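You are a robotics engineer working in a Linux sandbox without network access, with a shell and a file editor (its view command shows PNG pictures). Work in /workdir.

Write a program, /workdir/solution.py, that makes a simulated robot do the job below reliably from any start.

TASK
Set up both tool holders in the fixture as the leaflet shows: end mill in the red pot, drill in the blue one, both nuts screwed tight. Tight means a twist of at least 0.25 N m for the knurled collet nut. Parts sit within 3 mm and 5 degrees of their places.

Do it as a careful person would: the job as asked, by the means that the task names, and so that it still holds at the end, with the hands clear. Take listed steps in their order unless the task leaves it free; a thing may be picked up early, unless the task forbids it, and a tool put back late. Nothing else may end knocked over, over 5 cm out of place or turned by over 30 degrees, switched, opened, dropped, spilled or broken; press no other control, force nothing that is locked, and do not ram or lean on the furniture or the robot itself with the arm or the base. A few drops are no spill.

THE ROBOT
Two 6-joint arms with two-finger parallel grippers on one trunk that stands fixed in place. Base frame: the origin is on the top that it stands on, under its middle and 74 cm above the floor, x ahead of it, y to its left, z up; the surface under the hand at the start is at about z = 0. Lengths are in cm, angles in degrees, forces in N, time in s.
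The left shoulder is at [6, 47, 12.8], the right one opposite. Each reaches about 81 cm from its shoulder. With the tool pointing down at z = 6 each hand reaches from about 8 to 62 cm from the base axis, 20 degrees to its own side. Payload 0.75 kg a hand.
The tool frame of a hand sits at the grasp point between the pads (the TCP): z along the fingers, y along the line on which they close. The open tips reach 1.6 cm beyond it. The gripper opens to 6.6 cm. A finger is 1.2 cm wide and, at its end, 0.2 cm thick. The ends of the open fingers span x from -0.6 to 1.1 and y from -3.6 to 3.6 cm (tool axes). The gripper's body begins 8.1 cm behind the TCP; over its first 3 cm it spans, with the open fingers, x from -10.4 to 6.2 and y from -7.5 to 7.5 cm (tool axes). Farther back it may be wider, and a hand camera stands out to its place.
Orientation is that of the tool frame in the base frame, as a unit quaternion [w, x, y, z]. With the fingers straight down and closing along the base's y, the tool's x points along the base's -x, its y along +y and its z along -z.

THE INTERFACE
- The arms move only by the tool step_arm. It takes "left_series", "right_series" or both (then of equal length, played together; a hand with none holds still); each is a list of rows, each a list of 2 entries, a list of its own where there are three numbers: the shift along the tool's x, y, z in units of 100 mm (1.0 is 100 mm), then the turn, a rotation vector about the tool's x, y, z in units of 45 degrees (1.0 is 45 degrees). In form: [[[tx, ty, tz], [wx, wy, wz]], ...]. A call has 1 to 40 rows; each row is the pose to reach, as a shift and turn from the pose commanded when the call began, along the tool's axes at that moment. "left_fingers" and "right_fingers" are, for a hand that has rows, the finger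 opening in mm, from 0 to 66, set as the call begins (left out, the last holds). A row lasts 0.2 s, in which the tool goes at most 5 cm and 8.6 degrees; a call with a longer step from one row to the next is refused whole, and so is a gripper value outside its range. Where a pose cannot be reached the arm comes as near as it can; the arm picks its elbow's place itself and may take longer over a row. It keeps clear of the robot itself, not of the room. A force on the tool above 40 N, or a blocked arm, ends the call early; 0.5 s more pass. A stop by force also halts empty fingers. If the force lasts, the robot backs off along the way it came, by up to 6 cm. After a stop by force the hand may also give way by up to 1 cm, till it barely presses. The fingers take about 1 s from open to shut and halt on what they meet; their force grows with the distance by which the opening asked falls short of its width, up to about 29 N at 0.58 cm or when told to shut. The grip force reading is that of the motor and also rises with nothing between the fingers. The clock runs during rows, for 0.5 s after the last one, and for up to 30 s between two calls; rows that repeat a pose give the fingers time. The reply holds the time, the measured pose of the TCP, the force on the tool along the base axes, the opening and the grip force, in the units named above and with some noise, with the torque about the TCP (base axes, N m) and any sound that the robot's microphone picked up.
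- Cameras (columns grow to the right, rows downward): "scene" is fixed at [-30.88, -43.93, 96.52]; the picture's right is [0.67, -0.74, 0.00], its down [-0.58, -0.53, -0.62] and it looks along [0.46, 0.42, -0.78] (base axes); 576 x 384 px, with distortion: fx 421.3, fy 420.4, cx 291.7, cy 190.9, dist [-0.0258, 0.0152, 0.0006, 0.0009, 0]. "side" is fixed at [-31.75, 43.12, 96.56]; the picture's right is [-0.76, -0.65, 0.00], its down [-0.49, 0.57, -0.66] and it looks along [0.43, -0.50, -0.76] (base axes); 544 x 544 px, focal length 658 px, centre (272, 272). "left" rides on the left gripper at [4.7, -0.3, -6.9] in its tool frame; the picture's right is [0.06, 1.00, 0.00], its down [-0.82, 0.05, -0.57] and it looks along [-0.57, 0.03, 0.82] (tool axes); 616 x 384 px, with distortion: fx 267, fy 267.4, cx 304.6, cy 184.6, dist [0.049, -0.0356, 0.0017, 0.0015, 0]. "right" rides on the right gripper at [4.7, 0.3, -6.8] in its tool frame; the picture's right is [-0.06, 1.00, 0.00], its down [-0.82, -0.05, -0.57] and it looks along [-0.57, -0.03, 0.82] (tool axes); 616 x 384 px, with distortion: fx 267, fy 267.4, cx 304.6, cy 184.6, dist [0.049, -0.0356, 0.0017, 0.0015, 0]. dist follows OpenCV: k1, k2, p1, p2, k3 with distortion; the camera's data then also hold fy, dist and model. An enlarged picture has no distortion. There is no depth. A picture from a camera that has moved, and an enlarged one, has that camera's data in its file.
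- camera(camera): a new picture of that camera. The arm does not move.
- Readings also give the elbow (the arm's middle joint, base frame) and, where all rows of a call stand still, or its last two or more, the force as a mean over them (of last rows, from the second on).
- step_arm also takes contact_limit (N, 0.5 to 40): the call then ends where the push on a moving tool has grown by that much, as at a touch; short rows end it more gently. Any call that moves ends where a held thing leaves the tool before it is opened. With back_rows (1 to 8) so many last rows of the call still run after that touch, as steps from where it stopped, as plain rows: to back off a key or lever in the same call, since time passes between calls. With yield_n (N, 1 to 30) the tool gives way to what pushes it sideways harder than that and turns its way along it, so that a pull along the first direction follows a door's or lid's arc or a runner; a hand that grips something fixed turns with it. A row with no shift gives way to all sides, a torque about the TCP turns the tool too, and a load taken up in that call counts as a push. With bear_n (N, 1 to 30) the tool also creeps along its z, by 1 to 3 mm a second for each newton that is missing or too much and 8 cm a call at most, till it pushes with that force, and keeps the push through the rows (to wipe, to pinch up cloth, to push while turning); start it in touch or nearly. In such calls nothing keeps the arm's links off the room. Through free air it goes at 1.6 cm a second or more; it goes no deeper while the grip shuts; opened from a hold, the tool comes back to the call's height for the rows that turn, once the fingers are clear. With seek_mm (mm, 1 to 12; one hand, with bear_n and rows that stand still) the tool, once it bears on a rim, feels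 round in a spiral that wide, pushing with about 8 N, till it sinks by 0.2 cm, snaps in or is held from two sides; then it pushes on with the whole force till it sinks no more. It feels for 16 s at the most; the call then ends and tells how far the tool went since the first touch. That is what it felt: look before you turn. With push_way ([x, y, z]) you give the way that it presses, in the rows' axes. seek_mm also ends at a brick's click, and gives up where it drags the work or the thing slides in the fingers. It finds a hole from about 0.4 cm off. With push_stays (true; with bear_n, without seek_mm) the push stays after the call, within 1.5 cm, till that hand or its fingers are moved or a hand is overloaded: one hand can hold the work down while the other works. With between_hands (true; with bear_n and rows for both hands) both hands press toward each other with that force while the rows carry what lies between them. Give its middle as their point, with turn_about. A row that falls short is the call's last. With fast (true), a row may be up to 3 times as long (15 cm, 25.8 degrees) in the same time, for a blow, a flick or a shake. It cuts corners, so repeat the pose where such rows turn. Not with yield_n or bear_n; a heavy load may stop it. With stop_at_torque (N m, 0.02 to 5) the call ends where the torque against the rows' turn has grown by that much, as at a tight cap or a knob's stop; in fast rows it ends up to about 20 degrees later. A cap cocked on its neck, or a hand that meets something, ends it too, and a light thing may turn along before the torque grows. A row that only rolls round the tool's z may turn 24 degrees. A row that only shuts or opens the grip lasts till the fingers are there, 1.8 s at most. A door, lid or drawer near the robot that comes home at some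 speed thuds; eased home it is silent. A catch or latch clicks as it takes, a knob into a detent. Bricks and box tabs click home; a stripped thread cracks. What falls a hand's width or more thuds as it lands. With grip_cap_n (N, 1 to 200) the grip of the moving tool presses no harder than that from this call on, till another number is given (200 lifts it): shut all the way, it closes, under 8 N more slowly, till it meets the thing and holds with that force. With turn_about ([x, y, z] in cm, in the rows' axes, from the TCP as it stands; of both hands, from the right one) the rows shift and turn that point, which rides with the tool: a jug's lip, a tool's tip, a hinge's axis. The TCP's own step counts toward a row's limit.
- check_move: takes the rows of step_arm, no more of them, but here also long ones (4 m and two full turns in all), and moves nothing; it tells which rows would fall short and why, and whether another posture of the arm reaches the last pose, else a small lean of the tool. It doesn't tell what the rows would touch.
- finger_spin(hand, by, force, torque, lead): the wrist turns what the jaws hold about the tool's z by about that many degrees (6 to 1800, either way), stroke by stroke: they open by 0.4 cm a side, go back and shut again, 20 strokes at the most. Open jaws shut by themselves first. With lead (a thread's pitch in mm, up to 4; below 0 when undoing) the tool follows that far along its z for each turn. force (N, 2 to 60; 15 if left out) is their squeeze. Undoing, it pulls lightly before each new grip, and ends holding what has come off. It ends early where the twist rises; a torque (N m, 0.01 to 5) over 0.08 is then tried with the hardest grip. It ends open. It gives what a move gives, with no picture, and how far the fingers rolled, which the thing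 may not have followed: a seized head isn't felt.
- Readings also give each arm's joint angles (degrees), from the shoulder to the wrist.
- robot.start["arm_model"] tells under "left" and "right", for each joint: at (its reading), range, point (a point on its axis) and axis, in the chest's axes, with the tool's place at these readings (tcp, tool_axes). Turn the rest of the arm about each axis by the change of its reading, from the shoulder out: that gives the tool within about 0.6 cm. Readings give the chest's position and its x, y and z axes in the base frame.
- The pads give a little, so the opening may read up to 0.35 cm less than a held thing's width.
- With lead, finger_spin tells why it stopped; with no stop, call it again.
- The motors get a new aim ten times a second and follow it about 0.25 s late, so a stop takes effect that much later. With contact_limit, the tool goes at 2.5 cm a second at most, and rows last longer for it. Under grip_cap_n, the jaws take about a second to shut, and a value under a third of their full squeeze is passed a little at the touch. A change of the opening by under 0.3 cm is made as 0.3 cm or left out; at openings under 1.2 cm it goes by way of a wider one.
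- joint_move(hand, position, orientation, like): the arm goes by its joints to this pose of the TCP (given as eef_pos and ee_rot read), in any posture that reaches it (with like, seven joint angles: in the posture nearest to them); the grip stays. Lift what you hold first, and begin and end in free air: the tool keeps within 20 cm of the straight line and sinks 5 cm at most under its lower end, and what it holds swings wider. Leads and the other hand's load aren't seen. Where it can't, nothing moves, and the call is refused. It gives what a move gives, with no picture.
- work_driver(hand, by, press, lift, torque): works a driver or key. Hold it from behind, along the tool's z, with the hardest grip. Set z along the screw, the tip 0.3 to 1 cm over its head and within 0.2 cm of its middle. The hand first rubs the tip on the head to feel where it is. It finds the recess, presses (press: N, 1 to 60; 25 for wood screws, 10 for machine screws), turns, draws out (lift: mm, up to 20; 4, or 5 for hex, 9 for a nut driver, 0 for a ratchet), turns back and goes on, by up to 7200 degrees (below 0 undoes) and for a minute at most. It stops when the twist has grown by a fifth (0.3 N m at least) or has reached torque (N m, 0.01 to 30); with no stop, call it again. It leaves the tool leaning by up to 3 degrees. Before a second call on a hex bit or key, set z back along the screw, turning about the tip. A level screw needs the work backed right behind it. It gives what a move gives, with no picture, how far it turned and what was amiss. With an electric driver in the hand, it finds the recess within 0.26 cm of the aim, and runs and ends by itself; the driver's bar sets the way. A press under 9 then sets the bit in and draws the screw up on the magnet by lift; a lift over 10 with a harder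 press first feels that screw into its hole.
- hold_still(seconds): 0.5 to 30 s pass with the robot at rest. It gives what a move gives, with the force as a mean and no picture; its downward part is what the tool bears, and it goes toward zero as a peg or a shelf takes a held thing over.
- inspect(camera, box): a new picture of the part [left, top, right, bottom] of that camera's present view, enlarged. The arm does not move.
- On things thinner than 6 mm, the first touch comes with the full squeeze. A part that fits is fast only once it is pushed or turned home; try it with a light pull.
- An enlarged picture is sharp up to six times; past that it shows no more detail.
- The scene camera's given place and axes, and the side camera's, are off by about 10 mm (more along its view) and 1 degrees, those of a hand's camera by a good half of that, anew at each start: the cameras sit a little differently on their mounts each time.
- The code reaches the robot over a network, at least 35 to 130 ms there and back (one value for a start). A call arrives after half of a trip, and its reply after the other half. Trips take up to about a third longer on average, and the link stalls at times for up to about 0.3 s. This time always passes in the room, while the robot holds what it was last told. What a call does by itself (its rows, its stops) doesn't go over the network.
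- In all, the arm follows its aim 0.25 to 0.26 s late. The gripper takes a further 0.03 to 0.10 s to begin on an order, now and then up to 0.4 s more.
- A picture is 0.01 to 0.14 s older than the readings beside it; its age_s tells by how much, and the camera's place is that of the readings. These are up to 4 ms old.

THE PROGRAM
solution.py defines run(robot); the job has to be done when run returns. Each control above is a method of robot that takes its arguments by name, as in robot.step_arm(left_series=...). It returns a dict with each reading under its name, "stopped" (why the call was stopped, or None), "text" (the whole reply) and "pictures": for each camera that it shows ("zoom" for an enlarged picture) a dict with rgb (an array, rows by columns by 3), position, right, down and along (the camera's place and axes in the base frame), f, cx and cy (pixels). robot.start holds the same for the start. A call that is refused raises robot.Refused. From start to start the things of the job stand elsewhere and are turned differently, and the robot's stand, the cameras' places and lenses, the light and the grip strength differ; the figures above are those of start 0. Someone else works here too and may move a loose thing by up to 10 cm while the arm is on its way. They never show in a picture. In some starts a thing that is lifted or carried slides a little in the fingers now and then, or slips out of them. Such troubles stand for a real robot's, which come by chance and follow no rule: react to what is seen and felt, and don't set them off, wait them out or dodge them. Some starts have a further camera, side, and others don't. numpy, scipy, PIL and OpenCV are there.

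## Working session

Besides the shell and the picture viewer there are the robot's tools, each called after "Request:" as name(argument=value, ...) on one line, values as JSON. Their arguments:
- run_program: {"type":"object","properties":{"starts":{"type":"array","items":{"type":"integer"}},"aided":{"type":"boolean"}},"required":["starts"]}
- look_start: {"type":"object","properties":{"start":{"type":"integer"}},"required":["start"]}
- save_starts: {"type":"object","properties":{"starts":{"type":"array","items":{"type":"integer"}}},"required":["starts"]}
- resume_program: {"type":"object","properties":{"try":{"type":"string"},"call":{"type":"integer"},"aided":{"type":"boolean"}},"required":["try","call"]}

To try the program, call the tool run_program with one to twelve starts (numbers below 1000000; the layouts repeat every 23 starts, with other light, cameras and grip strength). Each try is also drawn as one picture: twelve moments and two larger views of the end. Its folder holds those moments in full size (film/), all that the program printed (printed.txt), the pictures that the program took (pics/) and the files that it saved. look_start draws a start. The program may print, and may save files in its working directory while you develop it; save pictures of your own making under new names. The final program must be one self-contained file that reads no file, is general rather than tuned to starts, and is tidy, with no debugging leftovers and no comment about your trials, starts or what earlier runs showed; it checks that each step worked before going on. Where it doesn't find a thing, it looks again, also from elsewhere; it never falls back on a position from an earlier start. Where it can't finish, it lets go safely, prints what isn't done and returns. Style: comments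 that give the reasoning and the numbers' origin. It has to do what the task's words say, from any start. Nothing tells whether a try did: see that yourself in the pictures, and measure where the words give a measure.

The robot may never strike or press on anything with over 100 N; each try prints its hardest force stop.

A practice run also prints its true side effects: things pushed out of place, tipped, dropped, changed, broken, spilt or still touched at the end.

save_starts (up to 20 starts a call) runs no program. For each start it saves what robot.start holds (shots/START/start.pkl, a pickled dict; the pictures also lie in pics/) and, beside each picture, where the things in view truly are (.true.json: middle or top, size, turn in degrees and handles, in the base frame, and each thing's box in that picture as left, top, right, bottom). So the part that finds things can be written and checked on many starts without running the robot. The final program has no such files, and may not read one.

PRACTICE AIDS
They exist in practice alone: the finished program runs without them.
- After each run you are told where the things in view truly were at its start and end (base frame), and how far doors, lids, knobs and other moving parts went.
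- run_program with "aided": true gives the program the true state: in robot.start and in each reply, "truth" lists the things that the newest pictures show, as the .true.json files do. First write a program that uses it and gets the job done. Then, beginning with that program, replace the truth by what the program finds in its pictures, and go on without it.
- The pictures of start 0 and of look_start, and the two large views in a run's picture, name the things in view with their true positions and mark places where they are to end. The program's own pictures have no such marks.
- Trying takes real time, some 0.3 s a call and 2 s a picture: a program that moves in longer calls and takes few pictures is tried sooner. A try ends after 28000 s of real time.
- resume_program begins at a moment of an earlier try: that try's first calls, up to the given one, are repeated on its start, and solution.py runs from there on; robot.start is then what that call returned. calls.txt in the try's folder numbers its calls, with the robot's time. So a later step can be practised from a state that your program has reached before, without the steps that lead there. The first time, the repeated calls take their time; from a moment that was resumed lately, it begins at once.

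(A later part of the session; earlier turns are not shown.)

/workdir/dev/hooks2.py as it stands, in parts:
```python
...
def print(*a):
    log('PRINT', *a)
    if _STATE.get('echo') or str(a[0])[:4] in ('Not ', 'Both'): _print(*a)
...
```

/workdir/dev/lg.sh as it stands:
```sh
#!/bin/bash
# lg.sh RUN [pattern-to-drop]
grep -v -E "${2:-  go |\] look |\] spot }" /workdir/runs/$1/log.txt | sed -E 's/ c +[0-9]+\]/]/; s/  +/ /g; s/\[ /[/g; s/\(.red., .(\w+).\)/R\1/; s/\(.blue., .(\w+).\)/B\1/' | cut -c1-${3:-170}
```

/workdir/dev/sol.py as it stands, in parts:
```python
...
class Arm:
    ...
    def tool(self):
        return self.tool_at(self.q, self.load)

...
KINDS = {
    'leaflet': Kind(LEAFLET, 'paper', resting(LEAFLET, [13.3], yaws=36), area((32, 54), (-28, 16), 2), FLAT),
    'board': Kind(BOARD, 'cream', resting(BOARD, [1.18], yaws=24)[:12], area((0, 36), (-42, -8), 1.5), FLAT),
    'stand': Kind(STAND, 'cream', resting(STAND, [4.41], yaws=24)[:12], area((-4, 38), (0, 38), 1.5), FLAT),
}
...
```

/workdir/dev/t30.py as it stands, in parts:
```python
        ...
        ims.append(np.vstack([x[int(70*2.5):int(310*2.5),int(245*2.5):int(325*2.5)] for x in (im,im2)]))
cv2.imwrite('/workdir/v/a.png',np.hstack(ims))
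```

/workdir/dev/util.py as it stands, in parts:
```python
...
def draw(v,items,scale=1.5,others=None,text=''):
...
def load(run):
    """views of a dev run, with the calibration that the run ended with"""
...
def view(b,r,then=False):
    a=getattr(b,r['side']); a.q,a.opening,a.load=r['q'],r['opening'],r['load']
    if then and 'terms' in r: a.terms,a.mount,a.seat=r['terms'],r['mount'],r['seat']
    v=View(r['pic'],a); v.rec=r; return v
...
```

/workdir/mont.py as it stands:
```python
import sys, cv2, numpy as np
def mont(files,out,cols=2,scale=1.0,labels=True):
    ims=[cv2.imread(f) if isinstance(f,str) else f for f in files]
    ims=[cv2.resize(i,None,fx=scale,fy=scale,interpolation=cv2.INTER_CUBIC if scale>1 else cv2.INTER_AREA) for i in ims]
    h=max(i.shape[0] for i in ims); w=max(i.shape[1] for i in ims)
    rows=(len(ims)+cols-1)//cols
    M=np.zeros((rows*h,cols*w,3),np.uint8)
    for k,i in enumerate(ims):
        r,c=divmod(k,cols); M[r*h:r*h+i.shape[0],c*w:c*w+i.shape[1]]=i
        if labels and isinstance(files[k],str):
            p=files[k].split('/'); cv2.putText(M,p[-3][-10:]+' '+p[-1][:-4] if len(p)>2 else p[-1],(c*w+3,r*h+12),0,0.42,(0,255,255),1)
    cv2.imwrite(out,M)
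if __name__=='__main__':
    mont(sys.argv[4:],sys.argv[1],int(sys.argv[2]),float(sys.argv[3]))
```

```bash
cd /workdir; for s in 6 9; do echo "=== $s"; bash dev/lg.sh 025_start$s "  go |\] look |\] spot |nudge|fingers|turning_plan|\] roll|settle|CHECKP" 165 | grep -v "\] find" | head -75; done
```

```text
=== 6
[30 108.3] choose Bholder True left (8.2, 4.6, 1.0) open 6.6 foot [-7.36 0. 3.4 ] slant -70.0 side 0.0
[30 108.3] choose Bholder True left (8.2, 4.6, 1.0) open 6.6 foot [-7.36 0. 3.4 ] slant -70.0 side 0.0
[33 120.0] confirm True [8.8 8.35 0.22] tilt 65.1 (0.7, 253, 0.05) TRUE d [-0.4 -0.05 0.17] tilt 65
[42 132.1] measure foot [-7.66 0.11 3.17] slant -70.2 side -0.7 | [9.39 8.32 8.9 ] tilt 65.0 MOVED w 4.52 TRUE d [-0.3 -0.02 0.17] tilt 65
[42 132.1] PRINT there is no room to put the holder for the blue pot down
[44 134.7] measure foot [-7.67 0.18 3.18] slant -70.2 side -1.2 | [9.47 8.25 8.99] tilt 64.8 w 4.52 TRUE d [-0.33 -0.05 0.17] tilt 65
[46 141.0] measure foot [-7.64 0.19 3.04] slant -70.6 side -1.3 | [16.49 -11.18 10.98] tilt 1.1 w 4.52 TRUE d [-0.57 -0.21 -0.03] tilt 1
[48 143.7] measure foot [-7.64 0.19 3.03] slant -70.6 side -1.3 | [16.04 -11.23 10.93] tilt 0.5 w 4.52 TRUE d [-0.58 -0.13 -0.08] tilt 1
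[49 149.9] lower 3.93 short -1.51 tcp [16.16 -10.97 13.71] F [2.2, -1.2, -2.2]
[50 152.2] lower 2.60 short 0.06 tcp [16.17 -11.04 11.17] F [-1.6, 2.7, -0.6]
[51 152.2] measure foot [-7.65 0.17 3.05] slant -70.4 side -0.9 | [15.81 -11. 2.92] tilt 1.3 w 4.52 TRUE d [-0.51 -0.2 0.03] tilt 2
[59 173.0] inspect Bholder True [-0.05 -0.16 2.7 ] tilt 0.2 yaw -83 (0.66, 456, 0.14) ag 0.75 TRUE foot 2.8 off 0.6 tilt 0 yaw -83 fix [15.5, -6.8] -90.0
[68 191.0] lower 0.11 short 0.05 tcp [15.95 -10.86 15.23] F [0.6, -0.4, -2.0]
[71 194.8] lower 0.98 short 0.12 tcp [16.01 -10.65 14. ] F [0.7, 1.1, 2.7]
[78 208.7] inspect Bholder True [-0.01 0.1 1.95] tilt 0.9 yaw -0 (0.7, 437, 0.07) ag 9.00 TRUE foot 1.9 off 0.5 tilt 0 yaw 0 fix [15.5, -6.8] -90.0
[78 208.7] choose Rholder True left (8.2, 4.6, 1.0) open 6.6 foot [8.06 0. 3.4 ] slant 70.0 side 0.0
[79 216.1] PRINT no clear way for the left arm
[81 238.0] choose Rholder True left (8.2, 4.6, 1.0) open 6.6 foot [-7.36 0. 3.4 ] slant -70.0 side 0.0
[81 238.0] PRINT no clear way for the left arm
[81 238.0] choose Rholder True left (8.2, 4.6, 1.0) open 6.6 foot [-7.36 0. 3.4 ] slant -70.0 side 0.0
[81 238.0] PRINT no clear way for the left arm
[81 238.0] choose Rholder True left (8.2, 4.6, 0.6) open 6.6 foot [-6.75 0. 5.1 ] slant -60.0 side 0.0
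[81 238.0] PRINT no clear way for the left arm
[81 238.0] choose Rholder True left (8.2, 4.6, 1.0) open 6.6 foot [8.06 0. 3.4 ] slant 70.0 side 0.0
[81 238.0] PRINT no clear way for the left arm
[81 238.0] choose Rholder True left (8.2, 4.6, 0.6) open 6.6 foot [-6.75 0. 5.1 ] slant -60.0 side 0.0
[81 238.0] PRINT no clear way for the left arm
[81 238.0] choose Rholder True left (8.2, 4.6, 1.0) open 6.6 foot [-6.75 0. 4.7 ] slant -60.0 side 0.0
[81 238.0] PRINT no clear way for the left arm
[81 238.0] choose Bcollet True right (2.75, 2.53, 0.5) open 4.5 foot [0.35 0. 3.85] slant 0.0 side 0.0
[84 275.4] confirm True [13.81 -29.46 0.79] tilt 0.0 (0.6, 163, 0.07) TRUE d [-0.61 -0.04 0.01] tilt 0
[88 283.5] measure foot [0.11 -0. 4. ] slant -0.4 side 0.0 | [13.86 -29.27 3.7 ] tilt 0.2 MOVED w 2.39 TRUE d [-0.65 -0.22 -0. ] tilt 1
[90 287.9] measure foot [0.11 0. 3.95] slant -0.6 side -0.2 | [16.01 -11.07 16.12] tilt 0.6 w 2.39 TRUE d [-0.52 -0.12 -0.12] tilt 0
[91 291.9] lower 0.72 short -0.07 tcp [15.98 -11.02 19.28] F [1.4, 1.2, 3.9]
[92 291.9] measure foot [0.12 0. 3.94] slant -0.4 side -0.1 | [15.87 -11.22 15.32] tilt 0.5 w 2.39 TRUE d [-0.49 -0.19 -0.12] tilt 0
[94 297.5] lower 1.71 short 0.07 tcp [16.09 -10.96 17.41] F [1.3, 0.6, 3.7]
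[95 299.3] lower 0.77 short 0.04 tcp [16.05 -10.92 16.68] F [1.3, -0.6, 3.4]
[96 299.3] measure foot [0.12 -0.01 3.97] slant -0.4 side 0.0 | [16.01 -11.13 12.67] tilt 0.2 w 2.39 TRUE d [-0.5 -0.18 -0.07] tilt 0
[103 314.2] inspect Bcollet False [0.16 -0.05 12.85] tilt 1.2 yaw -7 (0.53, 313, 0.07) ag 0.16 TRUE foot 12.6 off 0.5 tilt 0 yaw 13 fix [15.5, -6.8] -90.0
[105 319.0] choose Bcollet True right (2.75, 2.53, 0.5) open 4.5 foot [0.35 0. 3.85] slant 0.0 side 0.0
[107 330.9] confirm True [15.92 -11.13 12.58] tilt 2.2 (0.63, 141, 0.08) TRUE d [-0.48 -0.16 0.02] tilt 0
[111 343.0] measure foot [0.34 -0.01 3.91] slant -0.6 side -0.0 | [15.84 -11.14 16.75] tilt 2.1 w 2.39 TRUE d [-0.5 -0.14 -0.05] tilt 2
[113 347.5] measure foot [0.34 -0. 3.9 ] slant -0.5 side -0.1 | [15.96 -11.25 16.08] tilt 0.5 w 2.39 TRUE d [-0.47 -0.17 -0.08] tilt 0
[114 351.1] lower 0.68 short 0.02 tcp [16.1 -10.88 19.32] F [0.2, 1.5, 3.3]
[115 351.1] measure foot [0.34 -0. 3.9 ] slant -0.6 side -0.1 | [15.95 -11.29 15.4 ] tilt 0.5 w 2.39 TRUE d [-0.46 -0.13 -0. ] tilt 0
[117 357.0] lower 1.77 short 0.09 tcp [16.16 -10.67 17.38] F [0.7, 1.2, 4.6]
[118 358.9] lower 0.79 short 0.08 tcp [16.15 -10.72 16.67] F [-0.9, 0.4, 4.5]
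[119 358.9] measure foot [0.35 -0.01 3.88] slant -0.5 side -0.0 | [16. -11.13 12.78] tilt 0.6 w 2.39 TRUE d [-0.51 -0.19 -0.08] tilt 0
[126 408.0] inspect Bcollet False [-0.2 -0.11 12.53] tilt 3.6 yaw -0 (0.58, 258, 0.1) ag -0.03 TRUE foot 12.6 off 0.5 tilt 0 yaw 11 fix [15.5, -6.8] -90.0
[176 776.6] shift_fixture [16.43 -6.76] -89.7 TRUE [(array([15.5, -6.8, 5. ]), 0, -90.0)]
[179 800.6] shift_fixture [16.01 -6.71] -89.8 TRUE [(array([15.5, -6.8, 5. ]), 0, -90.0)]
[195 911.1] PRINT the collet for the blue pot is not to be seen
[196 916.0] PRINT Not done: holder for the red pot, collet for the red pot, end mill, nut for the red pot, collet for the blue pot, drill, nut for the blue pot
=== 9
[31 124.3] choose Bholder True None
[31 124.3] choose Bholder True None
[31 124.3] choose Bholder False left (10.3, 3.2, 0.8) open 5.2 foot [10.49 0. 2.59] slant 80.0 side 0.0
[34 150.8] confirm True [19.59 8.94 3.07] tilt 89.3 (0.71, 208, 0.03) TRUE d [-0.37 0.18 0.25] tilt 90
[38 160.5] measure foot [9.49 -0. 5.82] slant 61.8 side 0.1 | [19.41 9.5 9.52] tilt 70.5 MOVED w 3.08 TRUE d [-0.33 0.01 0.02] tilt 70
[40 169.6] measure foot [9.47 -0.02 5.88] slant 61.5 side 0.1 | [45.42 38.22 8.94] tilt 89.8 w 3.08 TRUE d [-0.23 -0.48 -0.16] tilt 89
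[44 180.7] put_down Bholder [45.39 37.81 2.3 ] tilt 90.0
[48 192.3] choose Bholder True left (8.2, 4.6, 1.0) open 6.6 foot [-7.36 0. 3.4 ] slant -70.0 side 0.0
[50 205.9] confirm True [45.42 37.9 2.2 ] tilt 89.7 (0.66, 285, 0.03) TRUE d [-0.36 -0.26 -0.14] tilt 90
[55 217.8] measure foot [-7.34 -0.01 3.25] slant -69.9 side 0.1 | [45.41 37.87 4.98] tilt 89.6 w 4.51 TRUE d [-0.26 -0.22 -0.13] tilt 90
[57 234.3] measure foot [-7.35 -0.01 3.25] slant -69.9 side 0.1 | [13.11 -8.06 10.62] tilt 1.2 w 4.55 TRUE d [-0.16 0.08 -0.07] tilt 2
[59 240.4] measure foot [-7.35 -0.01 3.25] slant -70.0 side 0.1 | [12.9 -8.73 10.97] tilt 0.5 w 4.51 TRUE d [-0.15 0.02 -0.02] tilt 0
[61 277.7] lower 3.65 short 0.38 tcp [13.36 -8.21 15.4 ] F [1.4, -1.9, -0.9]
[62 280.8] lower 4.48 short -0.02 tcp [13.41 -8.34 10.9 ] F [1.9, -2.6, -1.3]
[63 280.8] measure foot [-7.36 0.02 3.23] slant -70.1 side -0.0 | [12.98 -8.56 2.86] tilt 0.4 w 4.51 TRUE d [-0.04 0.08 -0.01] tilt 1
[71 308.7] inspect Bholder True [0.07 -0.18 2.74] tilt 0.0 yaw -59 (0.66, 468, 0.09) ag 0.82 TRUE foot 2.8 off 0.3 tilt 0 yaw -59 fix [13.0, -4.0] -90.0
[79 328.2] lower 0.24 short 0.06 tcp [13.04 -8.08 15.24] F [-1.1, -1.1, -3.8]
[82 333.1] lower 1.11 short 0.09 tcp [13.07 -7.94 13.97] F [0.7, 2.1, 5.6]
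[89 346.4] inspect Bholder True [-0.04 0.05 1.84] tilt 0.5 yaw -8 (0.73, 449, 0.07) ag 9.00 TRUE foot 1.9 off 0.1 tilt 0 yaw 0 fix [13.0, -4.0] -90.0
[89 346.4] choose Rholder True None
[89 346.4] choose Rholder False left (8.2, 4.6, 1.0) open 6.6 foot [-7.36 0. -2.2 ] slant -110.0 side 0.0
[92 358.4] confirm True [34.8 35.14 2.23] tilt 90.7 (0.76, 333, 0.17) TRUE d [0.04 -0.01 0.15] tilt 90
[97 367.5] measure foot [-7.39 0.11 -2.42] slant -109.1 side -0.5 | [34.79 35.11 5.25] tilt 89.8 w 4.51 TRUE d [0.04 -0.03 -0.07] tilt 90
[99 375.1] measure foot [-7.4 0.1 -2.4] slant -109.0 side -0.5 | [44.78 34.64 8.99] tilt 89.4 w 4.51 TRUE d [0.02 -0.02 -0.05] tilt 89
[103 384.2] put_down Rholder [44.53 34.46 2.3 ] tilt 90.0
[107 391.6] choose Rholder True left (8.2, 4.6, 1.0) open 6.6 foot [-7.36 0. 3.4 ] slant -70.0 side 0.0
[109 399.9] confirm True [44.75 34.45 2.2 ] tilt 89.7 (0.79, 287, 0.11) TRUE d [-0.07 -0.09 0.07] tilt 90
[113 408.7] measure foot [-7.24 0.04 3.33] slant -69.8 side -0.2 | [44.75 34.43 5.15] tilt 89.7 w 4.51 TRUE d [-0.07 -0.06 -0.08] tilt 90
[115 417.3] measure foot [-7.24 0.03 3.33] slant -69.8 side -0.1 | [13.18 0.38 10.91] tilt 0.5 w 4.51 TRUE d [-0.14 0.05 0.03] tilt 1
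[116 455.5] lower 3.91 short -0.20 tcp [13.65 0.5 14.75] F [-0.6, 0.8, -1.5]
[117 458.9] lower 3.90 short 0.11 tcp [13.62 0.51 10.96] F [1.7, -3.5, -1.6]
[118 458.9] measure foot [-7.27 0.02 3.31] slant -70.0 side -0.1 | [13.15 0.57 2.94] tilt 1.1 w 4.51 TRUE d [-0.04 0.07 0.11] tilt 1
[126 479.7] inspect Rholder True [-0.13 -0.05 2.72] tilt 0.2 yaw -61 (0.67, 468, 0.09) ag 0.83 TRUE foot 2.8 off 0.1 tilt 0 yaw -61 fix [13.0, -4.0] -90.0
[140 506.4] lower -0.11 short -0.09 tcp [13.05 0.99 15.35] F [-1.8, -12.5, -9.1]
[146 515.6] lower 1.26 short 0.14 tcp [13.09 0.84 14.27] F [-0.4, 8.3, 5.6]
[153 529.3] inspect Rholder True [-0. 0.01 1.81] tilt 0.2 yaw 1 (0.75, 452, 0.02) ag 9.00 TRUE foot 1.9 off 0.1 tilt 0 yaw 0 fix [13.0, -4.0] -90.0
[153 529.3] choose Bcollet True right (2.75, 2.53, 0.5) open 4.5 foot [0.35 0. 3.85] slant 0.0 side 0.0
[155 537.0] confirm True [11.02 -29.15 0.74] tilt 0.1 (0.64, 162, 0.1) TRUE d [-0.02 0.15 0.06] tilt 0
[159 544.8] measure foot [0.15 0.02 4.1 ] slant -1.1 side -0.0 | [10.99 -28.96 3.79] tilt 1.2 MOVED w 2.38 TRUE d [-0.08 -0.01 0.01] tilt 1
[161 549.8] measure foot [0.17 0.03 4.08] slant -1.0 side -0.1 | [13.02 -8.67 16.25] tilt 0.5 w 2.38 TRUE d [-0.03 0.06 -0.05] tilt 1
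[162 553.5] lower 0.85 short -0.07 tcp [13.07 -8.38 19.4 ] F [0.6, 2.9, 3.2]
[163 553.5] measure foot [0.16 0.03 4.09] slant -1.1 side -0.1 | [12.99 -8.71 15.29] tilt 0.8 w 2.38 TRUE d [0. 0.08 -0.09] tilt 1
[165 558.4] lower 1.66 short 0.13 tcp [13.06 -8.31 17.61] F [0.9, 2.7, 4.0]
[166 560.4] lower 0.83 short -0.02 tcp [13.07 -8.27 16.76] F [1.4, 5.1, 12.6]
[167 560.4] measure foot [0.13 0.02 4.1 ] slant -1.5 side 0.0 | [13.03 -8.55 12.64] tilt 0.3 w 2.38 TRUE d [-0.03 0.04 -0.04] tilt 1
[174 575.7] inspect Bcollet False [0.12 -0.13 12.65] tilt 1.7 yaw -12 (0.51, 309, 0.13) ag 0.09 TRUE foot 12.6 off 0.1 tilt 0 yaw 0 fix [13.0, -4.0] -90.0
[178 585.0] choose Bcollet True right (2.75, 2.53, 0.5) open 4.5 foot [0.35 0. 3.85] slant 0.0 side 0.0
[180 600.3] confirm True [12.78 -8.59 12.69] tilt 4.1 (0.59, 154, 0.06) TRUE d [0.1 0.1 -0.08] tilt 0
[184 608.2] measure foot [0.02 -0. 3.9 ] slant -4.3 side -0.0 | [12.88 -8.74 16.69] tilt 0.2 w 2.38 TRUE d [0.02 0.04 -0.09] tilt 0
[186 614.8] measure foot [0.06 0.01 3.88] slant -3.8 side -0.1 | [13.02 -8.64 16.1 ] tilt 0.8 w 2.38 TRUE d [-0.02 0.12 -0.1 ] tilt 0
[187 617.8] lower 0.70 short -0.07 tcp [13.1 -8.28 19.2 ] F [0.2, 1.9, 4.9]
[188 617.8] measure foot [0.03 0.02 3.9 ] slant -4.1 side -0.2 | [13.06 -8.66 15.26] tilt 0.8 w 2.38 TRUE d [-0.06 0.04 -0.06] tilt 1
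[190 622.4] lower 1.70 short 0.05 tcp [13.08 -8.18 17.34] F [0.3, 1.8, 3.4]
[191 624.2] lower 0.75 short 0.02 tcp [13.09 -8.19 16.61] F [-0.4, 1.4, 3.9]
[192 624.2] measure foot [0.07 0. 3.91] slant -3.4 side 0.0 | [13.08 -8.6 12.68] tilt 1.3 w 2.38 TRUE d [-0.08 0.07 -0.08] tilt 0
[199 639.5] inspect Bcollet False [0.2 0.03 12.59] tilt 2.3 yaw -2 (0.5, 306, 0.2) ag 0.09 TRUE foot 12.6 off 0.1 tilt 0 yaw 81 fix [13.0, -4.0] -90.0
[203 649.5] choose Bcollet True right (2.75, 2.53, 0.5) open 4.5 foot [0.35 0. 3.85] slant 0.0 side 0.0
[205 658.9] confirm True [12.88 -8.79 12.84] tilt 3.6 (0.62, 156, 0.11) TRUE d [0.05 0.22 -0.23] tilt 0
[209 666.1] measure foot [0.25 0.01 4.04] slant -1.5 side 0.0 | [12.84 -8.72 16.78] tilt 2.6 w 2.38 TRUE d [-0.01 0.09 -0.18] tilt 0
[211 669.4] measure foot [0.16 -0.05 4.06] slant -3.1 side 0.4 | [13.15 -8.49 16.2 ] tilt 1.6 w 2.38 TRUE d [-0.03 0.13 -0.2 ] tilt 3
[213 674.2] measure foot [0.19 -0.03 4.06] slant -2.5 side 0.4 | [13.17 -8.68 16.05] tilt 0.9 w 2.38 TRUE d [-0.07 0.05 -0.15] tilt 2
[214 677.1] lower 0.65 short -0.05 tcp [13.21 -8.24 19.39] F [-0.1, 2.6, 4.1]
[215 677.1] measure foot [0.1 -0.04 4.12] slant -3.7 side 0.3 | [13.18 -8.6 15.27] tilt 0.2 MOVED w 2.38 TRUE d [0.02 0.01 -0.07] tilt 2
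[217 681.8] lower 1.74 short 0.12 tcp [13.13 -8.19 17.62] F [-0.4, 1.9, 3.7]
[218 683.7] lower 0.82 short -0.01 tcp [13.05 -8.18 16.8 ] F [-0.5, 1.2, 4.7]
[219 683.7] measure foot [0.08 -0.01 4.14] slant -3.6 side 0.4 | [12.97 -8.54 12.66] tilt 0.5 w 2.38 TRUE d [0.01 0.04 -0.06] tilt 1
[226 697.0] inspect Bcollet True [0.09 -0.02 12.72] tilt 3.5 yaw -2 (0.63, 307, 0.15) ag 0.21 TRUE foot 12.6 off 0.1 tilt 0 yaw 80 fix [13.0, -4.0] -90.0
[226 697.0] choose Rcollet True right (2.75, 2.53, 0.5) open 4.5 foot [0.35 0. 3.85] slant 0.0 side 0.0
[228 706.7] confirm True [6.57 -27.74 0.02] tilt 0.1 (0.67, 202, 0.03) TRUE d [-0.07 0.04 -0.02] tilt 0
[233 715.2] measure foot [0.31 0. 3.88] slant -0.0 side 0.1 | [6.57 -27.74 3.92] tilt 0.2 w 2.42 TRUE d [-0.06 0.03 -0.02] tilt 0
[235 723.4] measure foot [0.32 0.01 3.88] slant 0.3 side -0.0 | [13.14 0.33 16.09] tilt 0.6 w 2.42 TRUE d [-0.04 0.06 -0.09] tilt 0
[236 728.4] lower 0.69 short 0.32 tcp [13.22 0.59 19.6 ] F [1.0, 10.9, 2.4]
[237 728.4] measure foot [0.32 0.01 3.89] slant 0.3 side -0.1 | [13.23 0.26 15.68] tilt 0.5 w 2.42 TRUE d [-0.02 0.03 0.02] tilt 0
[239 733.9] lower 2.32 short 0.14 tcp [13.15 0.86 17.44] F [2.6, 15.6, 3.5]
[240 735.8] lower 0.84 short -0.02 tcp [13.1 0.79 16.58] F [2.6, 14.6, 4.1]
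```

```bash
cd /workdir; for s in 9; do echo "=== $s"; bash dev/lg.sh 025_start$s "  go |\] look |\] spot |nudge|fingers|turning_plan|\] roll|settle|CHECKP" 165 | grep -v "\] find" | tail -n +76 | head -60; done
```

```text
=== 9
[241 735.8] measure foot [0.31 -0.01 3.88] slant 0.0 side 0.1 | [13.11 0.5 12.68] tilt 0.5 w 2.42 TRUE d [-0.01 0.02 -0.08] tilt 0
[248 750.4] inspect Rcollet False [0.06 -0.17 12.56] tilt 2.8 yaw -8 (0.58, 317, 0.05) ag 0.19 TRUE foot 12.6 off 0.1 tilt 0 yaw -55 fix [13.0, -4.0] -90.0
[250 756.5] choose Rcollet True left (2.75, 2.53, 0.5) open 4.5 foot [0.35 0. 3.85] slant 0.0 side 0.0
[253 773.4] confirm True [13.41 0.37 12.81] tilt 5.3 (0.62, 164, 0.08) TRUE d [-0.33 -0. -0.2 ] tilt 0
[257 781.4] measure foot [-0.21 -0.01 3.94] slant -4.9 side -0.1 | [13.15 0.33 16.41] tilt 6.1 MOVED w 2.45 TRUE d [-0.19 -0.1 -0.2 ] tilt 1
[259 787.1] measure foot [-0.2 -0.04 3.9 ] slant -4.7 side -0.0 | [12.97 0.51 16.17] tilt 0.2 w 2.45 TRUE d [-0.07 -0. -0.17] tilt 5
[260 790.4] lower 0.77 short 0.14 tcp [13.04 0.44 19.44] F [3.3, -17.3, 4.2]
[261 790.4] measure foot [-0.24 -0.03 3.93] slant -4.8 side -0.1 | [13. 0.6 15.48] tilt 0.1 w 2.45 TRUE d [-0.09 0.01 -0.18] tilt 5
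[265 797.5] lower 2.11 short 0.46 tcp [13.12 0.35 17.8 ] F [1.4, -14.8, 3.5]
[266 799.4] lower 1.16 short 0.26 tcp [13.1 0.36 16.9 ] F [1.6, -14.9, 5.1]
[267 799.4] measure foot [-0.16 0.01 3.92] slant -3.0 side -0.1 | [13.13 0.53 12.92] tilt 0.8 w 2.45 TRUE d [-0.02 -0. -0.12] tilt 3
[275 819.9] inspect Rcollet True [-0.06 -0.05 12.61] tilt 1.9 yaw -7 (0.59, 314, 0.06) ag 0.21 TRUE foot 12.6 off 0.1 tilt 0 yaw 20 fix [13.0, -4.0] -90.0
[275 819.9] choose Bcutter True right (3.5, 0.8, 0.8) open 2.8 foot [0.35 0. 4.3 ] slant 0.0 side 0.0
[277 827.7] confirm True [23.99 -30.53 0.83] tilt 0.2 (0.72, 125, 0.1) TRUE d [-0.08 -0.05 -0.03] tilt 0
[281 835.4] measure foot [0.26 -0.02 4.59] slant -0.8 side 0.4 | [24.04 -30.5 3.78] tilt 0.8 w 0.66 TRUE d [-0.09 -0.08 0.13] tilt 0
[283 840.9] measure foot [0.28 -0.01 4.53] slant -1.0 side 0.2 | [13.28 -8.71 18.79] tilt 1.4 w 0.66 TRUE d [-0.07 0.11 0.02] tilt 1
[285 846.1] lower 2.26 short -0.54 tcp [12.99 -8.17 20.49] F [1.2, 3.6, 5.2]
[286 846.1] measure foot [0.46 0.03 4. ] slant -3.2 side -0.0 | [12.88 -8.64 16.44] tilt 3.5 MOVED w 0.66 TRUE d [-0.04 0.38 -0.53] tilt 1
[288 849.7] measure foot [0.49 0.04 3.96] slant -3.3 side -0.1 | [12.97 -8.52 16.65] tilt 0.3 w 0.66 TRUE d [0.04 0.44 -0.65] tilt 3
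[292 857.4] lower 1.99 short 1.34 tcp [13.13 -7.49 19.97] F [2.1, 8.3, 26.9]
[292 857.4] PRINT the drill did not go in
[295 861.4] measure foot [0.57 0. 4.01] slant -2.6 side 0.2 | [13.18 -7.98 18.09] tilt 1.5 w 0.66 TRUE d [0.02 0.53 0.02] tilt 8
[297 864.6] measure foot [0.61 0.01 3.93] slant -2.2 side 0.2 | [12.99 -8.51 17.7 ] tilt 0.7 w 0.66 TRUE d [0.01 0.56 -0.1 ] tilt 9
[298 868.0] lower 1.20 short -0.39 tcp [13.08 -7.57 20.01] F [0.8, 2.4, 5.2]
[299 868.0] measure foot [0.75 0.03 3.65] slant 5.2 side -0.1 | [12.96 -8.56 16.4 ] tilt 8.8 MOVED w 0.66 TRUE d [-0.04 0.14 -0.35] tilt 9
[301 871.1] measure foot [0.73 0.02 3.58] slant 6.1 side -0.1 | [12.99 -8.59 16.16] tilt 1.7 MOVED w 0.66 TRUE d [-0.08 0.17 -0.36] tilt 2
[303 873.9] measure foot [0.77 0.03 3.6 ] slant 6.9 side -0.3 | [12.91 -8.37 16.4 ] tilt 0.8 w 0.66 TRUE d [-0.05 0.13 -0.3 ] tilt 0
[306 881.2] lower 1.88 short 1.13 tcp [13.15 -7.81 19.5 ] F [0.7, 5.5, 25.4]
[306 881.2] PRINT the drill did not go in
[309 885.1] measure foot [0.93 0. 3.47] slant 12.3 side -0.1 | [13.19 -8.17 18.81] tilt 4.2 MOVED w 0.66 TRUE d [-0.03 0.07 0.11] tilt 6
[309 885.1] PRINT there is no room to put the drill down
[311 888.7] measure foot [0.91 0. 3.51] slant 12.5 side -0.1 | [13.22 -8.1 18.93] tilt 4.2 w 0.66 TRUE d [-0.05 0. 0.08] tilt 6
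[311 888.7] PRINT there is no room to put the drill down
[313 892.7] measure foot [0.91 0. 3.52] slant 12.6 side -0.1 | [13.23 -8.09 19.03] tilt 4.1 w 0.66 TRUE d [-0.06 -0. 0.08] tilt 5
[313 892.7] PRINT there is no room to put the drill down
[315 899.6] measure foot [0.91 0. 3.52] slant 12.6 side -0.1 | [13.24 -8.09 19.16] tilt 3.9 w 0.66 TRUE d [-0.06 0.01 0.15] tilt 5
[315 899.6] PRINT there is no room to put the drill down
[317 903.6] measure foot [0.92 0. 3.52] slant 12.6 side -0.1 | [13.24 -8.1 19.22] tilt 3.9 w 0.66 TRUE d [-0.07 0.02 0.09] tilt 5
[317 903.6] PRINT there is no room to put the drill down
[319 912.4] measure foot [0.91 0. 3.53] slant 12.6 side -0.1 | [13.26 -8.09 19.35] tilt 3.8 w 0.66 TRUE d [-0.08 0.02 0.06] tilt 5
[319 912.4] PRINT there is no room to put the drill down
[321 915.8] measure foot [0.92 0. 3.52] slant 12.6 side -0.1 | [13.26 -8.11 19.39] tilt 3.7 w 0.66 TRUE d [-0.08 -0.05 0.12] tilt 5
[321 915.8] PRINT there is no room to put the drill down
[323 919.8] measure foot [0.91 0. 3.53] slant 12.6 side -0.1 | [13.25 -8.1 19.4 ] tilt 3.7 w 0.66 TRUE d [-0.08 -0.06 0.11] tilt 5
[323 919.8] PRINT there is no room to put the drill down
[325 923.6] measure foot [0.92 0. 3.52] slant 12.7 side -0.1 | [13.25 -8.09 19.46] tilt 3.6 w 0.66 TRUE d [-0.07 -0.06 0.15] tilt 5
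[325 923.6] PRINT there is no room to put the drill down
[327 927.5] measure foot [0.92 0. 3.53] slant 12.7 side -0.1 | [13.26 -8.12 19.49] tilt 3.6 w 0.66 TRUE d [-0.08 -0.04 0.12] tilt 5
[327 927.5] PRINT there is no room to put the drill down
[329 931.6] measure foot [0.92 0. 3.52] slant 12.7 side -0.1 | [13.26 -8.11 19.53] tilt 3.6 w 0.66 TRUE d [-0.08 -0.04 0.08] tilt 5
[329 931.6] PRINT there is no room to put the drill down
[331 935.2] measure foot [0.92 0. 3.53] slant 12.7 side -0.1 | [13.26 -8.12 19.55] tilt 3.6 w 0.66 TRUE d [-0.08 -0.04 0.16] tilt 5
[331 935.2] PRINT there is no room to put the drill down
[333 938.7] measure foot [0.92 0. 3.53] slant 12.6 side -0.1 | [13.26 -8.09 19.57] tilt 3.5 w 0.66 TRUE d [-0.08 -0.06 0.13] tilt 5
[333 938.7] PRINT there is no room to put the drill down
[335 941.9] measure foot [0.92 0. 3.52] slant 12.7 side -0.1 | [13.25 -8.1 19.59] tilt 3.5 w 0.66 TRUE d [-0.07 -0.05 0.12] tilt 5
[335 941.9] PRINT there is no room to put the drill down
[337 945.2] measure foot [0.93 0. 3.52] slant 12.7 side -0.1 | [13.25 -8.1 19.6 ] tilt 3.5 w 0.66 TRUE d [-0.07 -0.05 0.1 ] tilt 5
[337 945.2] PRINT there is no room to put the drill down
[339 948.4] measure foot [0.92 0. 3.53] slant 12.7 side -0.1 | [13.25 -8.1 19.61] tilt 3.5 w 0.66 TRUE d [-0.07 -0.04 0.1 ] tilt 5
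```

```bash
cd /workdir; for s in 1 2 3 4 5 11; do echo "=== $s"; grep -E "\] spot " runs/025_start$s/log.txt | sed -E 's/ c +[0-9]+\]/]/; s/  +/ /g; s/\[ /[/g; s/\(.red., .(\w+).\)/R\1/; s/\(.blue., .(\w+).\)/B\1/; s/array//' | grep -v " True " | awk '{k=$4; c[k]++; if (c[k]<=6) print}' | cut -c1-120 | head -20; tail -1 runs/025_start$s/log.txt | cut -c1-100; done
```

```text
=== 1
[18 43.7] spot Rholder False (([31.27, 20.74, 2.24]), 90) None
[20 54.4] spot Bholder False (([-0.84, 27.39, 2.05]), 90) None
[22 62.1] spot Rcollet False (([25.71, -30.79, 1.73]), 2) None
[25 79.7] spot Bcollet False (([9.01, -31.18, 1.83]), 1) None
[84 308.9] spot Rholder False None None
[86 312.5] spot Rholder False (([36.24, 29.73, 2.06]), 93) None
[88 316.2] spot Rholder False (([36.19, 29.54, 1.57]), 91) None
[103 356.8] spot Rholder False None None
[105 360.6] spot Rholder False (([32.2 , 32.02, 1.52]), 90) None
[137  441.1 c  143] look 43 left tcp [14.47  0.57 19.11] q [-59.  39.  64. -62. 109. -67.] anch True
=== 2
[18 41.1] spot Rcutter False (([25.68, -22.95, 4.96]), 1) None
[21 70.9] spot Rcutter False (([25.64, -22.8 , 5.06]), 2) None
[23 75.8] spot Rcutter False (([25.44, -22.78, 4.99]), 0) None
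[25 81.7] spot Rcutter False (([17.39, -19.7 , 0.71]), 94) None
[27 88.7] spot Rcutter False (([19.03, -19.72, 0.81]), 92) None
[29 96.4] spot Rcutter False (([18.98, -19.63, 0.81]), 93) None
[170 874.5] spot Bholder False None None
[172 877.2] spot Bholder False (([33.57, 35.1 , 1.8 ]), 90) None
[176 888.4] spot Bholder False None None
[178 892.4] spot Bholder False (([40.36, 30.88, 1.85]), 90) None
[180 897.0] spot Bholder False (([40.44, 30.95, 1.86]), 91) None
[315 1179.8] spot Bcollet False (([13.37, -8.07, 14.45]), 3) None
[338 1221.5] spot Bcollet False (([13.33, -7.7 , 14.24]), 6) None
[340 1226.1] spot Bcollet False (([13.39, -7.9 , 14.38]), 4) None
[342 1230.9] spot Bcollet False (([13.31, -7.83, 14.31]), 4) None
[344 1236.0] spot Bcollet False (([2.64, 4.1 , 1.41]), 88) None
[346 1241.5] spot Bcollet False (([3.08, 2.75, 3.28]), 89) None

=== 3
[18 57.4] spot Rcollet False (([27.78, -33.11, 1.67]), 4) None
[21 77.9] spot Rcollet False (([27.73, -32.83, 1.91]), 2) None
[23 86.0] spot Rcollet False (([35.47, -15.43, 1.16]), 89) None
[25 93.9] spot Rcollet False (([35.72, -14.52, 1.07]), 75) None
[27 102.3] spot Rcollet False (([35.81, -15.45, 2.67]), 75) None
[29 114.2] spot Rcollet False (([35.6 , -15.1 , 1.53]), 77) None
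[ 59  422.8 c  192] look 28 left tcp [39.58 33.16 30.5 ] q [-16.  11.  62. -11. 120. -68.] anch Fals
=== 4
[18 37.8] spot Rholder False (([7.04, 11.77, 6.51]), 2) None
[20 46.6] spot Bholder False (([15.4 , 35.98, 1.83]), 81) None
[22 53.7] spot Bholder False (([15.35, 34.95, 2.01]), 90) None
[24 59.2] spot Bholder False (([15.4 , 34.87, 2.02]), 89) None
[26 64.6] spot Bholder False (([18.49, 35.93, 2.06]), 91) (0.44, 662, 0.15)
[28 69.5] spot Bholder False (([18.51, 35.9 , 2.06]), 94) (0.41, 870, 0.22)
[30 76.5] spot Bholder False (([18.7 , 35.93, 2.07]), 91) (0.39, 1539, 0.14)
[ 51  235.2 c   90]   go l v 20 tcp [ 3.03 10.75 26.22] err [ 0.12 -0.06 -0.06] dq [ 0.18 -0.04  0.1
=== 5
[18 50.6] spot Bholder False (([4.97, 25.04, 2.28]), 87) None
[20 62.8] spot Bholder False (([4.92, 25.06, 2.23]), 88) None
[22 68.3] spot Rcollet False (([7.15, -24.48, 1.71]), 5) None
[25 84.9] spot Rcollet False (([7.15, -24.32, 1.72]), 2) None
[27 93.3] spot Rcollet False (([7.17, -24.19, 1.7 ]), 0) (0.45, 379, 0.06)
[29 102.9] spot Rcollet False None None
[31 113.9] spot Rcollet False None None
[33 125.7] spot Rcollet False (([34.89, -19.65, 3.45]), 79) None
[ 41  167.1 c   82] look 20 right tcp [ 22.74 -46.99  16.45] q [ -33.  -21.  133.   24.   98. -119.]
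=== 11
[18 37.1] spot Bcollet False (([4.29, -25.65, 1.13]), 84) None
[21 64.5] spot Bcollet False (([4.34, -25.52, 1.09]), 86) None
[23 71.4] spot Bcutter False (([24.13, -29.2 , 4.94]), 5) None
[25 81.1] spot Bcutter False (([24.16, -29.27, 4.9 ]), 4) None
[ 99  333.2 c  124] look 46 left tcp [16.58  0.8  27.39] q [-73.  31.  35. -12. 112. -23.] anch True
```

```bash
cd /workdir/dev; cat > t40.py <<'E'
from util import *
ims=[]
for run,n,what in (('025_start2',296,'collet'),('025_start2',427,'cutter'),('025_start2',429,'cutter'),('025_start9',283,'cutter'),('025_start9',286,'cutter'),('025_start9',295,'cutter'),('025_start9',257,'collet'),('025_start10',26,'holder')):
    b,R=load(run); k=[i for i,r in enumerate(R['views']) if r['n']==n][0]; print(run,k)
    r=R['views'][k]; v=view(b,r,True); nm=list(r['held'])[0]
    im=draw(v,[(KINDS[nm].solid,v.tool@r['held'][nm])],2.2,text='')
    im=im[:int(340*2.2),int(215*2.2):int(395*2.2)]; cv2.putText(im,f'{run} {n}',(4,16),0,.55,(255,255,255),1,cv2.LINE_AA); ims.append(im)
cv2.imwrite('/workdir/v/a.png',np.vstack([np.hstack(ims[:4]),np.hstack(ims[4:])]))
E
python3 t40.py; cat ../src/25_shapes.py
```

```text
025_start2 109
025_start2 162
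025_start2 163
025_start9 90
025_start9 91
025_start9 93
025_start9 82
025_start10 11
# ---------------------------------------------------------------------------------------------
# The things of the job. Sizes were measured by fitting these solids to close-up pictures.
# A turned part has its z along its axis, with z = 0 at the end that goes down.
# ---------------------------------------------------------------------------------------------

POT_X = {'red': -4.5, 'blue': 4.5}


def make_fixture():
    """A plate with a label, and two pots, each with a coloured band and two keys along x."""
    pieces = [block('black', (-9.98, 9.98), (-5.5, 5.5), (0.34, 1.47)),
              block('paper', (-3.23, 3.23), (-5.07, -3.73), (1.466, 1.474))]
    for colour, x in POT_X.items():
        pieces += [Drum('mirror', (1.47, 3.1), (5.45, 3.1), x),
                   Drum(colour, (5.45, 3.1), (8.25, 3.1), x, rims=(False, True)),
                   Drum('steel', (8.25, 3.1), (8.95, 3.1), x, rims=(False, True)),
                   mouth('bore', 8.95, 1.6, x=x)]
        pieces += [block('black', (x + s * 1.8, x + s * 2.85), (-0.71, 0.71), (8.95, 9.9))
                   for s in (1, -1)]
    return Solid(pieces, 0.6)


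def make_holder():
    """Pull stud, 7:24 taper, grooved flange with two slots along x, and threaded nose."""
    pieces = lathe('black', [(0, 0.22), (0.33, 0.55), (0.55, 0.55), (0.75, 0.35), (1.86, 0.35),
                             (1.86, 0.74), (2.4, 0.74)])
    pieces += [Drum('steel', (2.4, 0.88), (7.23, 1.6)),
               Drum('black', (7.23, 1.6), (9.21, 1.6), rims=(False, False))]
    for cut in ((0, 1, 0, 0.8), (0, -1, 0, 0.8)):
        pieces += [Drum('black', (7.23, 2.3), (8.0, 2.3), cut=cut),
                   Drum('black', (8.0, 1.95), (8.71, 1.95), cut=cut, rims=(False, False)),
                   Drum('black', (8.71, 2.3), (9.21, 2.3), cut=cut)]
    pieces += lathe('steel', [(9.21, 1.6), (11.45, 1.6), (12.9, 1.58)])
    return Solid(pieces + [mouth('bore', 12.9, 1.28)], 0.3)


def make_collet(colour, hole):
    """An 8 degree cone, a coloured band and a chamfered face."""
    return Solid([Drum('mirror', (0, 0.95), (2.24, 1.26), rims=(True, False)),
                  Drum(colour, (2.24, 1.265), (3.16, 1.265)),
                  Drum('steel', (3.16, 1.26), (3.4, 1.0), rims=(False, True)),
                  mouth('bore', 3.4, hole + 0.12), mouth('bore', 0, hole)], 0.15)


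def make_cutter(paint, radius, length):
    """A plain shank and coated flutes, whose notched end has no clean rim."""
    return Solid([Drum('mirror', (0, radius), (4.3, radius)),
                  Drum(paint, (4.3, radius), (length, radius), rims=(False, False))], 0.06)


def make_nut():
    return Solid(lathe('black', [(0, 2.06), (1.93, 2.06), (2.4, 1.8)])
                 + [mouth('bore', 2.4, 0.956), mouth('bore', 0, 1.6)], 0.2)


def make_stand():
    pieces = [block('cream', (-4.52, 4.52), (-8.54, 8.54), (0.2, 1.17))]
    for y in (4.22, -4.22):
        pieces += [Drum('cream', (1.17, 2.3), (8.62, 2.3), y=y), mouth('bore', 8.62, 1.64, y=y)]
    return Solid(pieces, 0.6)


def make_board():
    return Solid([block('cream', (-6.76, 6.76), (-9.51, 9.51), (0.3, 2.05))], 0.6)


def make_leaflet():
    """A card that faces -y and leans on a prop."""
    def sheet(*ends):
        return Hull('paper', [(x, y + d, z) for x in (-21.1, 21.1) for y, z in ends for d in (0, 0.2)])

    return Solid([sheet((-9.3, 0), (5.4, 26.6)), sheet((10.8, 0), (0.5, 17.4))], 1.5)


FIXTURE, HOLDER, NUT = make_fixture(), make_holder(), make_nut()
STAND, BOARD, LEAFLET = make_stand(), make_board(), make_leaflet()
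COLLETS = {'red': make_collet('red', 0.6), 'blue': make_collet('blue', 0.4)}
CUTTERS = {'red': make_cutter('violet', 0.6, 8.3), 'blue': make_cutter('gold', 0.4, 8.2)}

# Where the board holds each kind of part. Its two ends look alike, so both are listed.
BOARD_PLACES = {'collet': grid((-3.5, 3.5), (-6.2, 6.2), (0.8,)), 'nut': grid((-3.5, 3.5), (0,), (2.08,)),
                'cutter': grid((-3.5, 3.5), (-6.8, 6.8), (0.8,))}

TABLE = Thing(Solid([block('table', (-22, 58), (-65, 58), (-5, 0))]))
# What is fixed round the robot, as seen by the fixed cameras and rounded outward: the two walls
# and the lamp on the left one, the mast between the arms, and the arms' own feet. The robot
# refuses to come within about a centimetre of its own parts.
ROOM = [Thing(Solid([block('other', (-60, 70), (56.5, 70), (0, 100))])),
        Thing(Solid([block('other', (56.5, 70), (-100, 70), (0, 100))])),
        Thing(Solid([block('other', (-14, 0), (50, 58), (40, 100))])),
        Thing(Solid([block('other', (-20, -1), (-9, 9), (58, 78))])),
        Thing(Solid([Drum('other', (0, 4.7), (5, 4.7)), Drum('other', (5, 4.2), (11, 3.2))]), berth=0.4),
        Thing(Solid([Hull('other', np.vstack([grid((-3.2, 1.8), (-2.3, 2.3), (9,)),
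                                              grid((-19, -13), (-3, 3), (57,))]))]), berth=0.9)]
ROOM += [Thing(solid, pose((6, y, 0)), berth) for y in (47, -47) for solid, berth in (
    (Solid([Drum('other', (0, 10.3), (1, 10.3)), block('other', (-21, -6), (-5.5, 5.5), (0, 5.5))]), 0.0),
    (Solid([Drum('other', (1, 6.5), (10, 6.5))]), 1.0))]


def finger_corners(back):
    """Cross-section of the +y finger, that far behind its tip, for a shut gripper."""
    return grid((-0.1 - 0.364 * back, 0.9 + 0.196 * back), (0.101 * back, 0.169 + 0.445 * back), (1.6 - back,))


def make_fingers(opening):
    corners = np.vstack([finger_corners(0), finger_corners(8)]) + (0, opening / 2, 0)
    flare = grid((-1, 2.3), (0.6, 5.5), (-3.6, -6)) + (0, opening / 2, 0)
    return Solid([Hull('black', c * (1, s, 1)) for s in (1, -1) for c in (corners, flare)])


class FingerEdges:
    """The finger edges that the hand's camera sees sharply, for finding where the camera sits."""
    middle = np.zeros(3)

    def __init__(self, opening):
        tip = finger_corners(0)
        lines = [(tip[0], tip[2]), (tip[0], finger_corners(5)[0]), (tip[3], finger_corners(2.5)[3])]
        self.rows = np.vstack([line_points(*((np.array(ends) + (0, opening / 2, 0)) * (1, s, 1)), 0.15)
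                               for ends in lines for s in (1, -1)])

    def outline(self, eye):
        return self.rows
```

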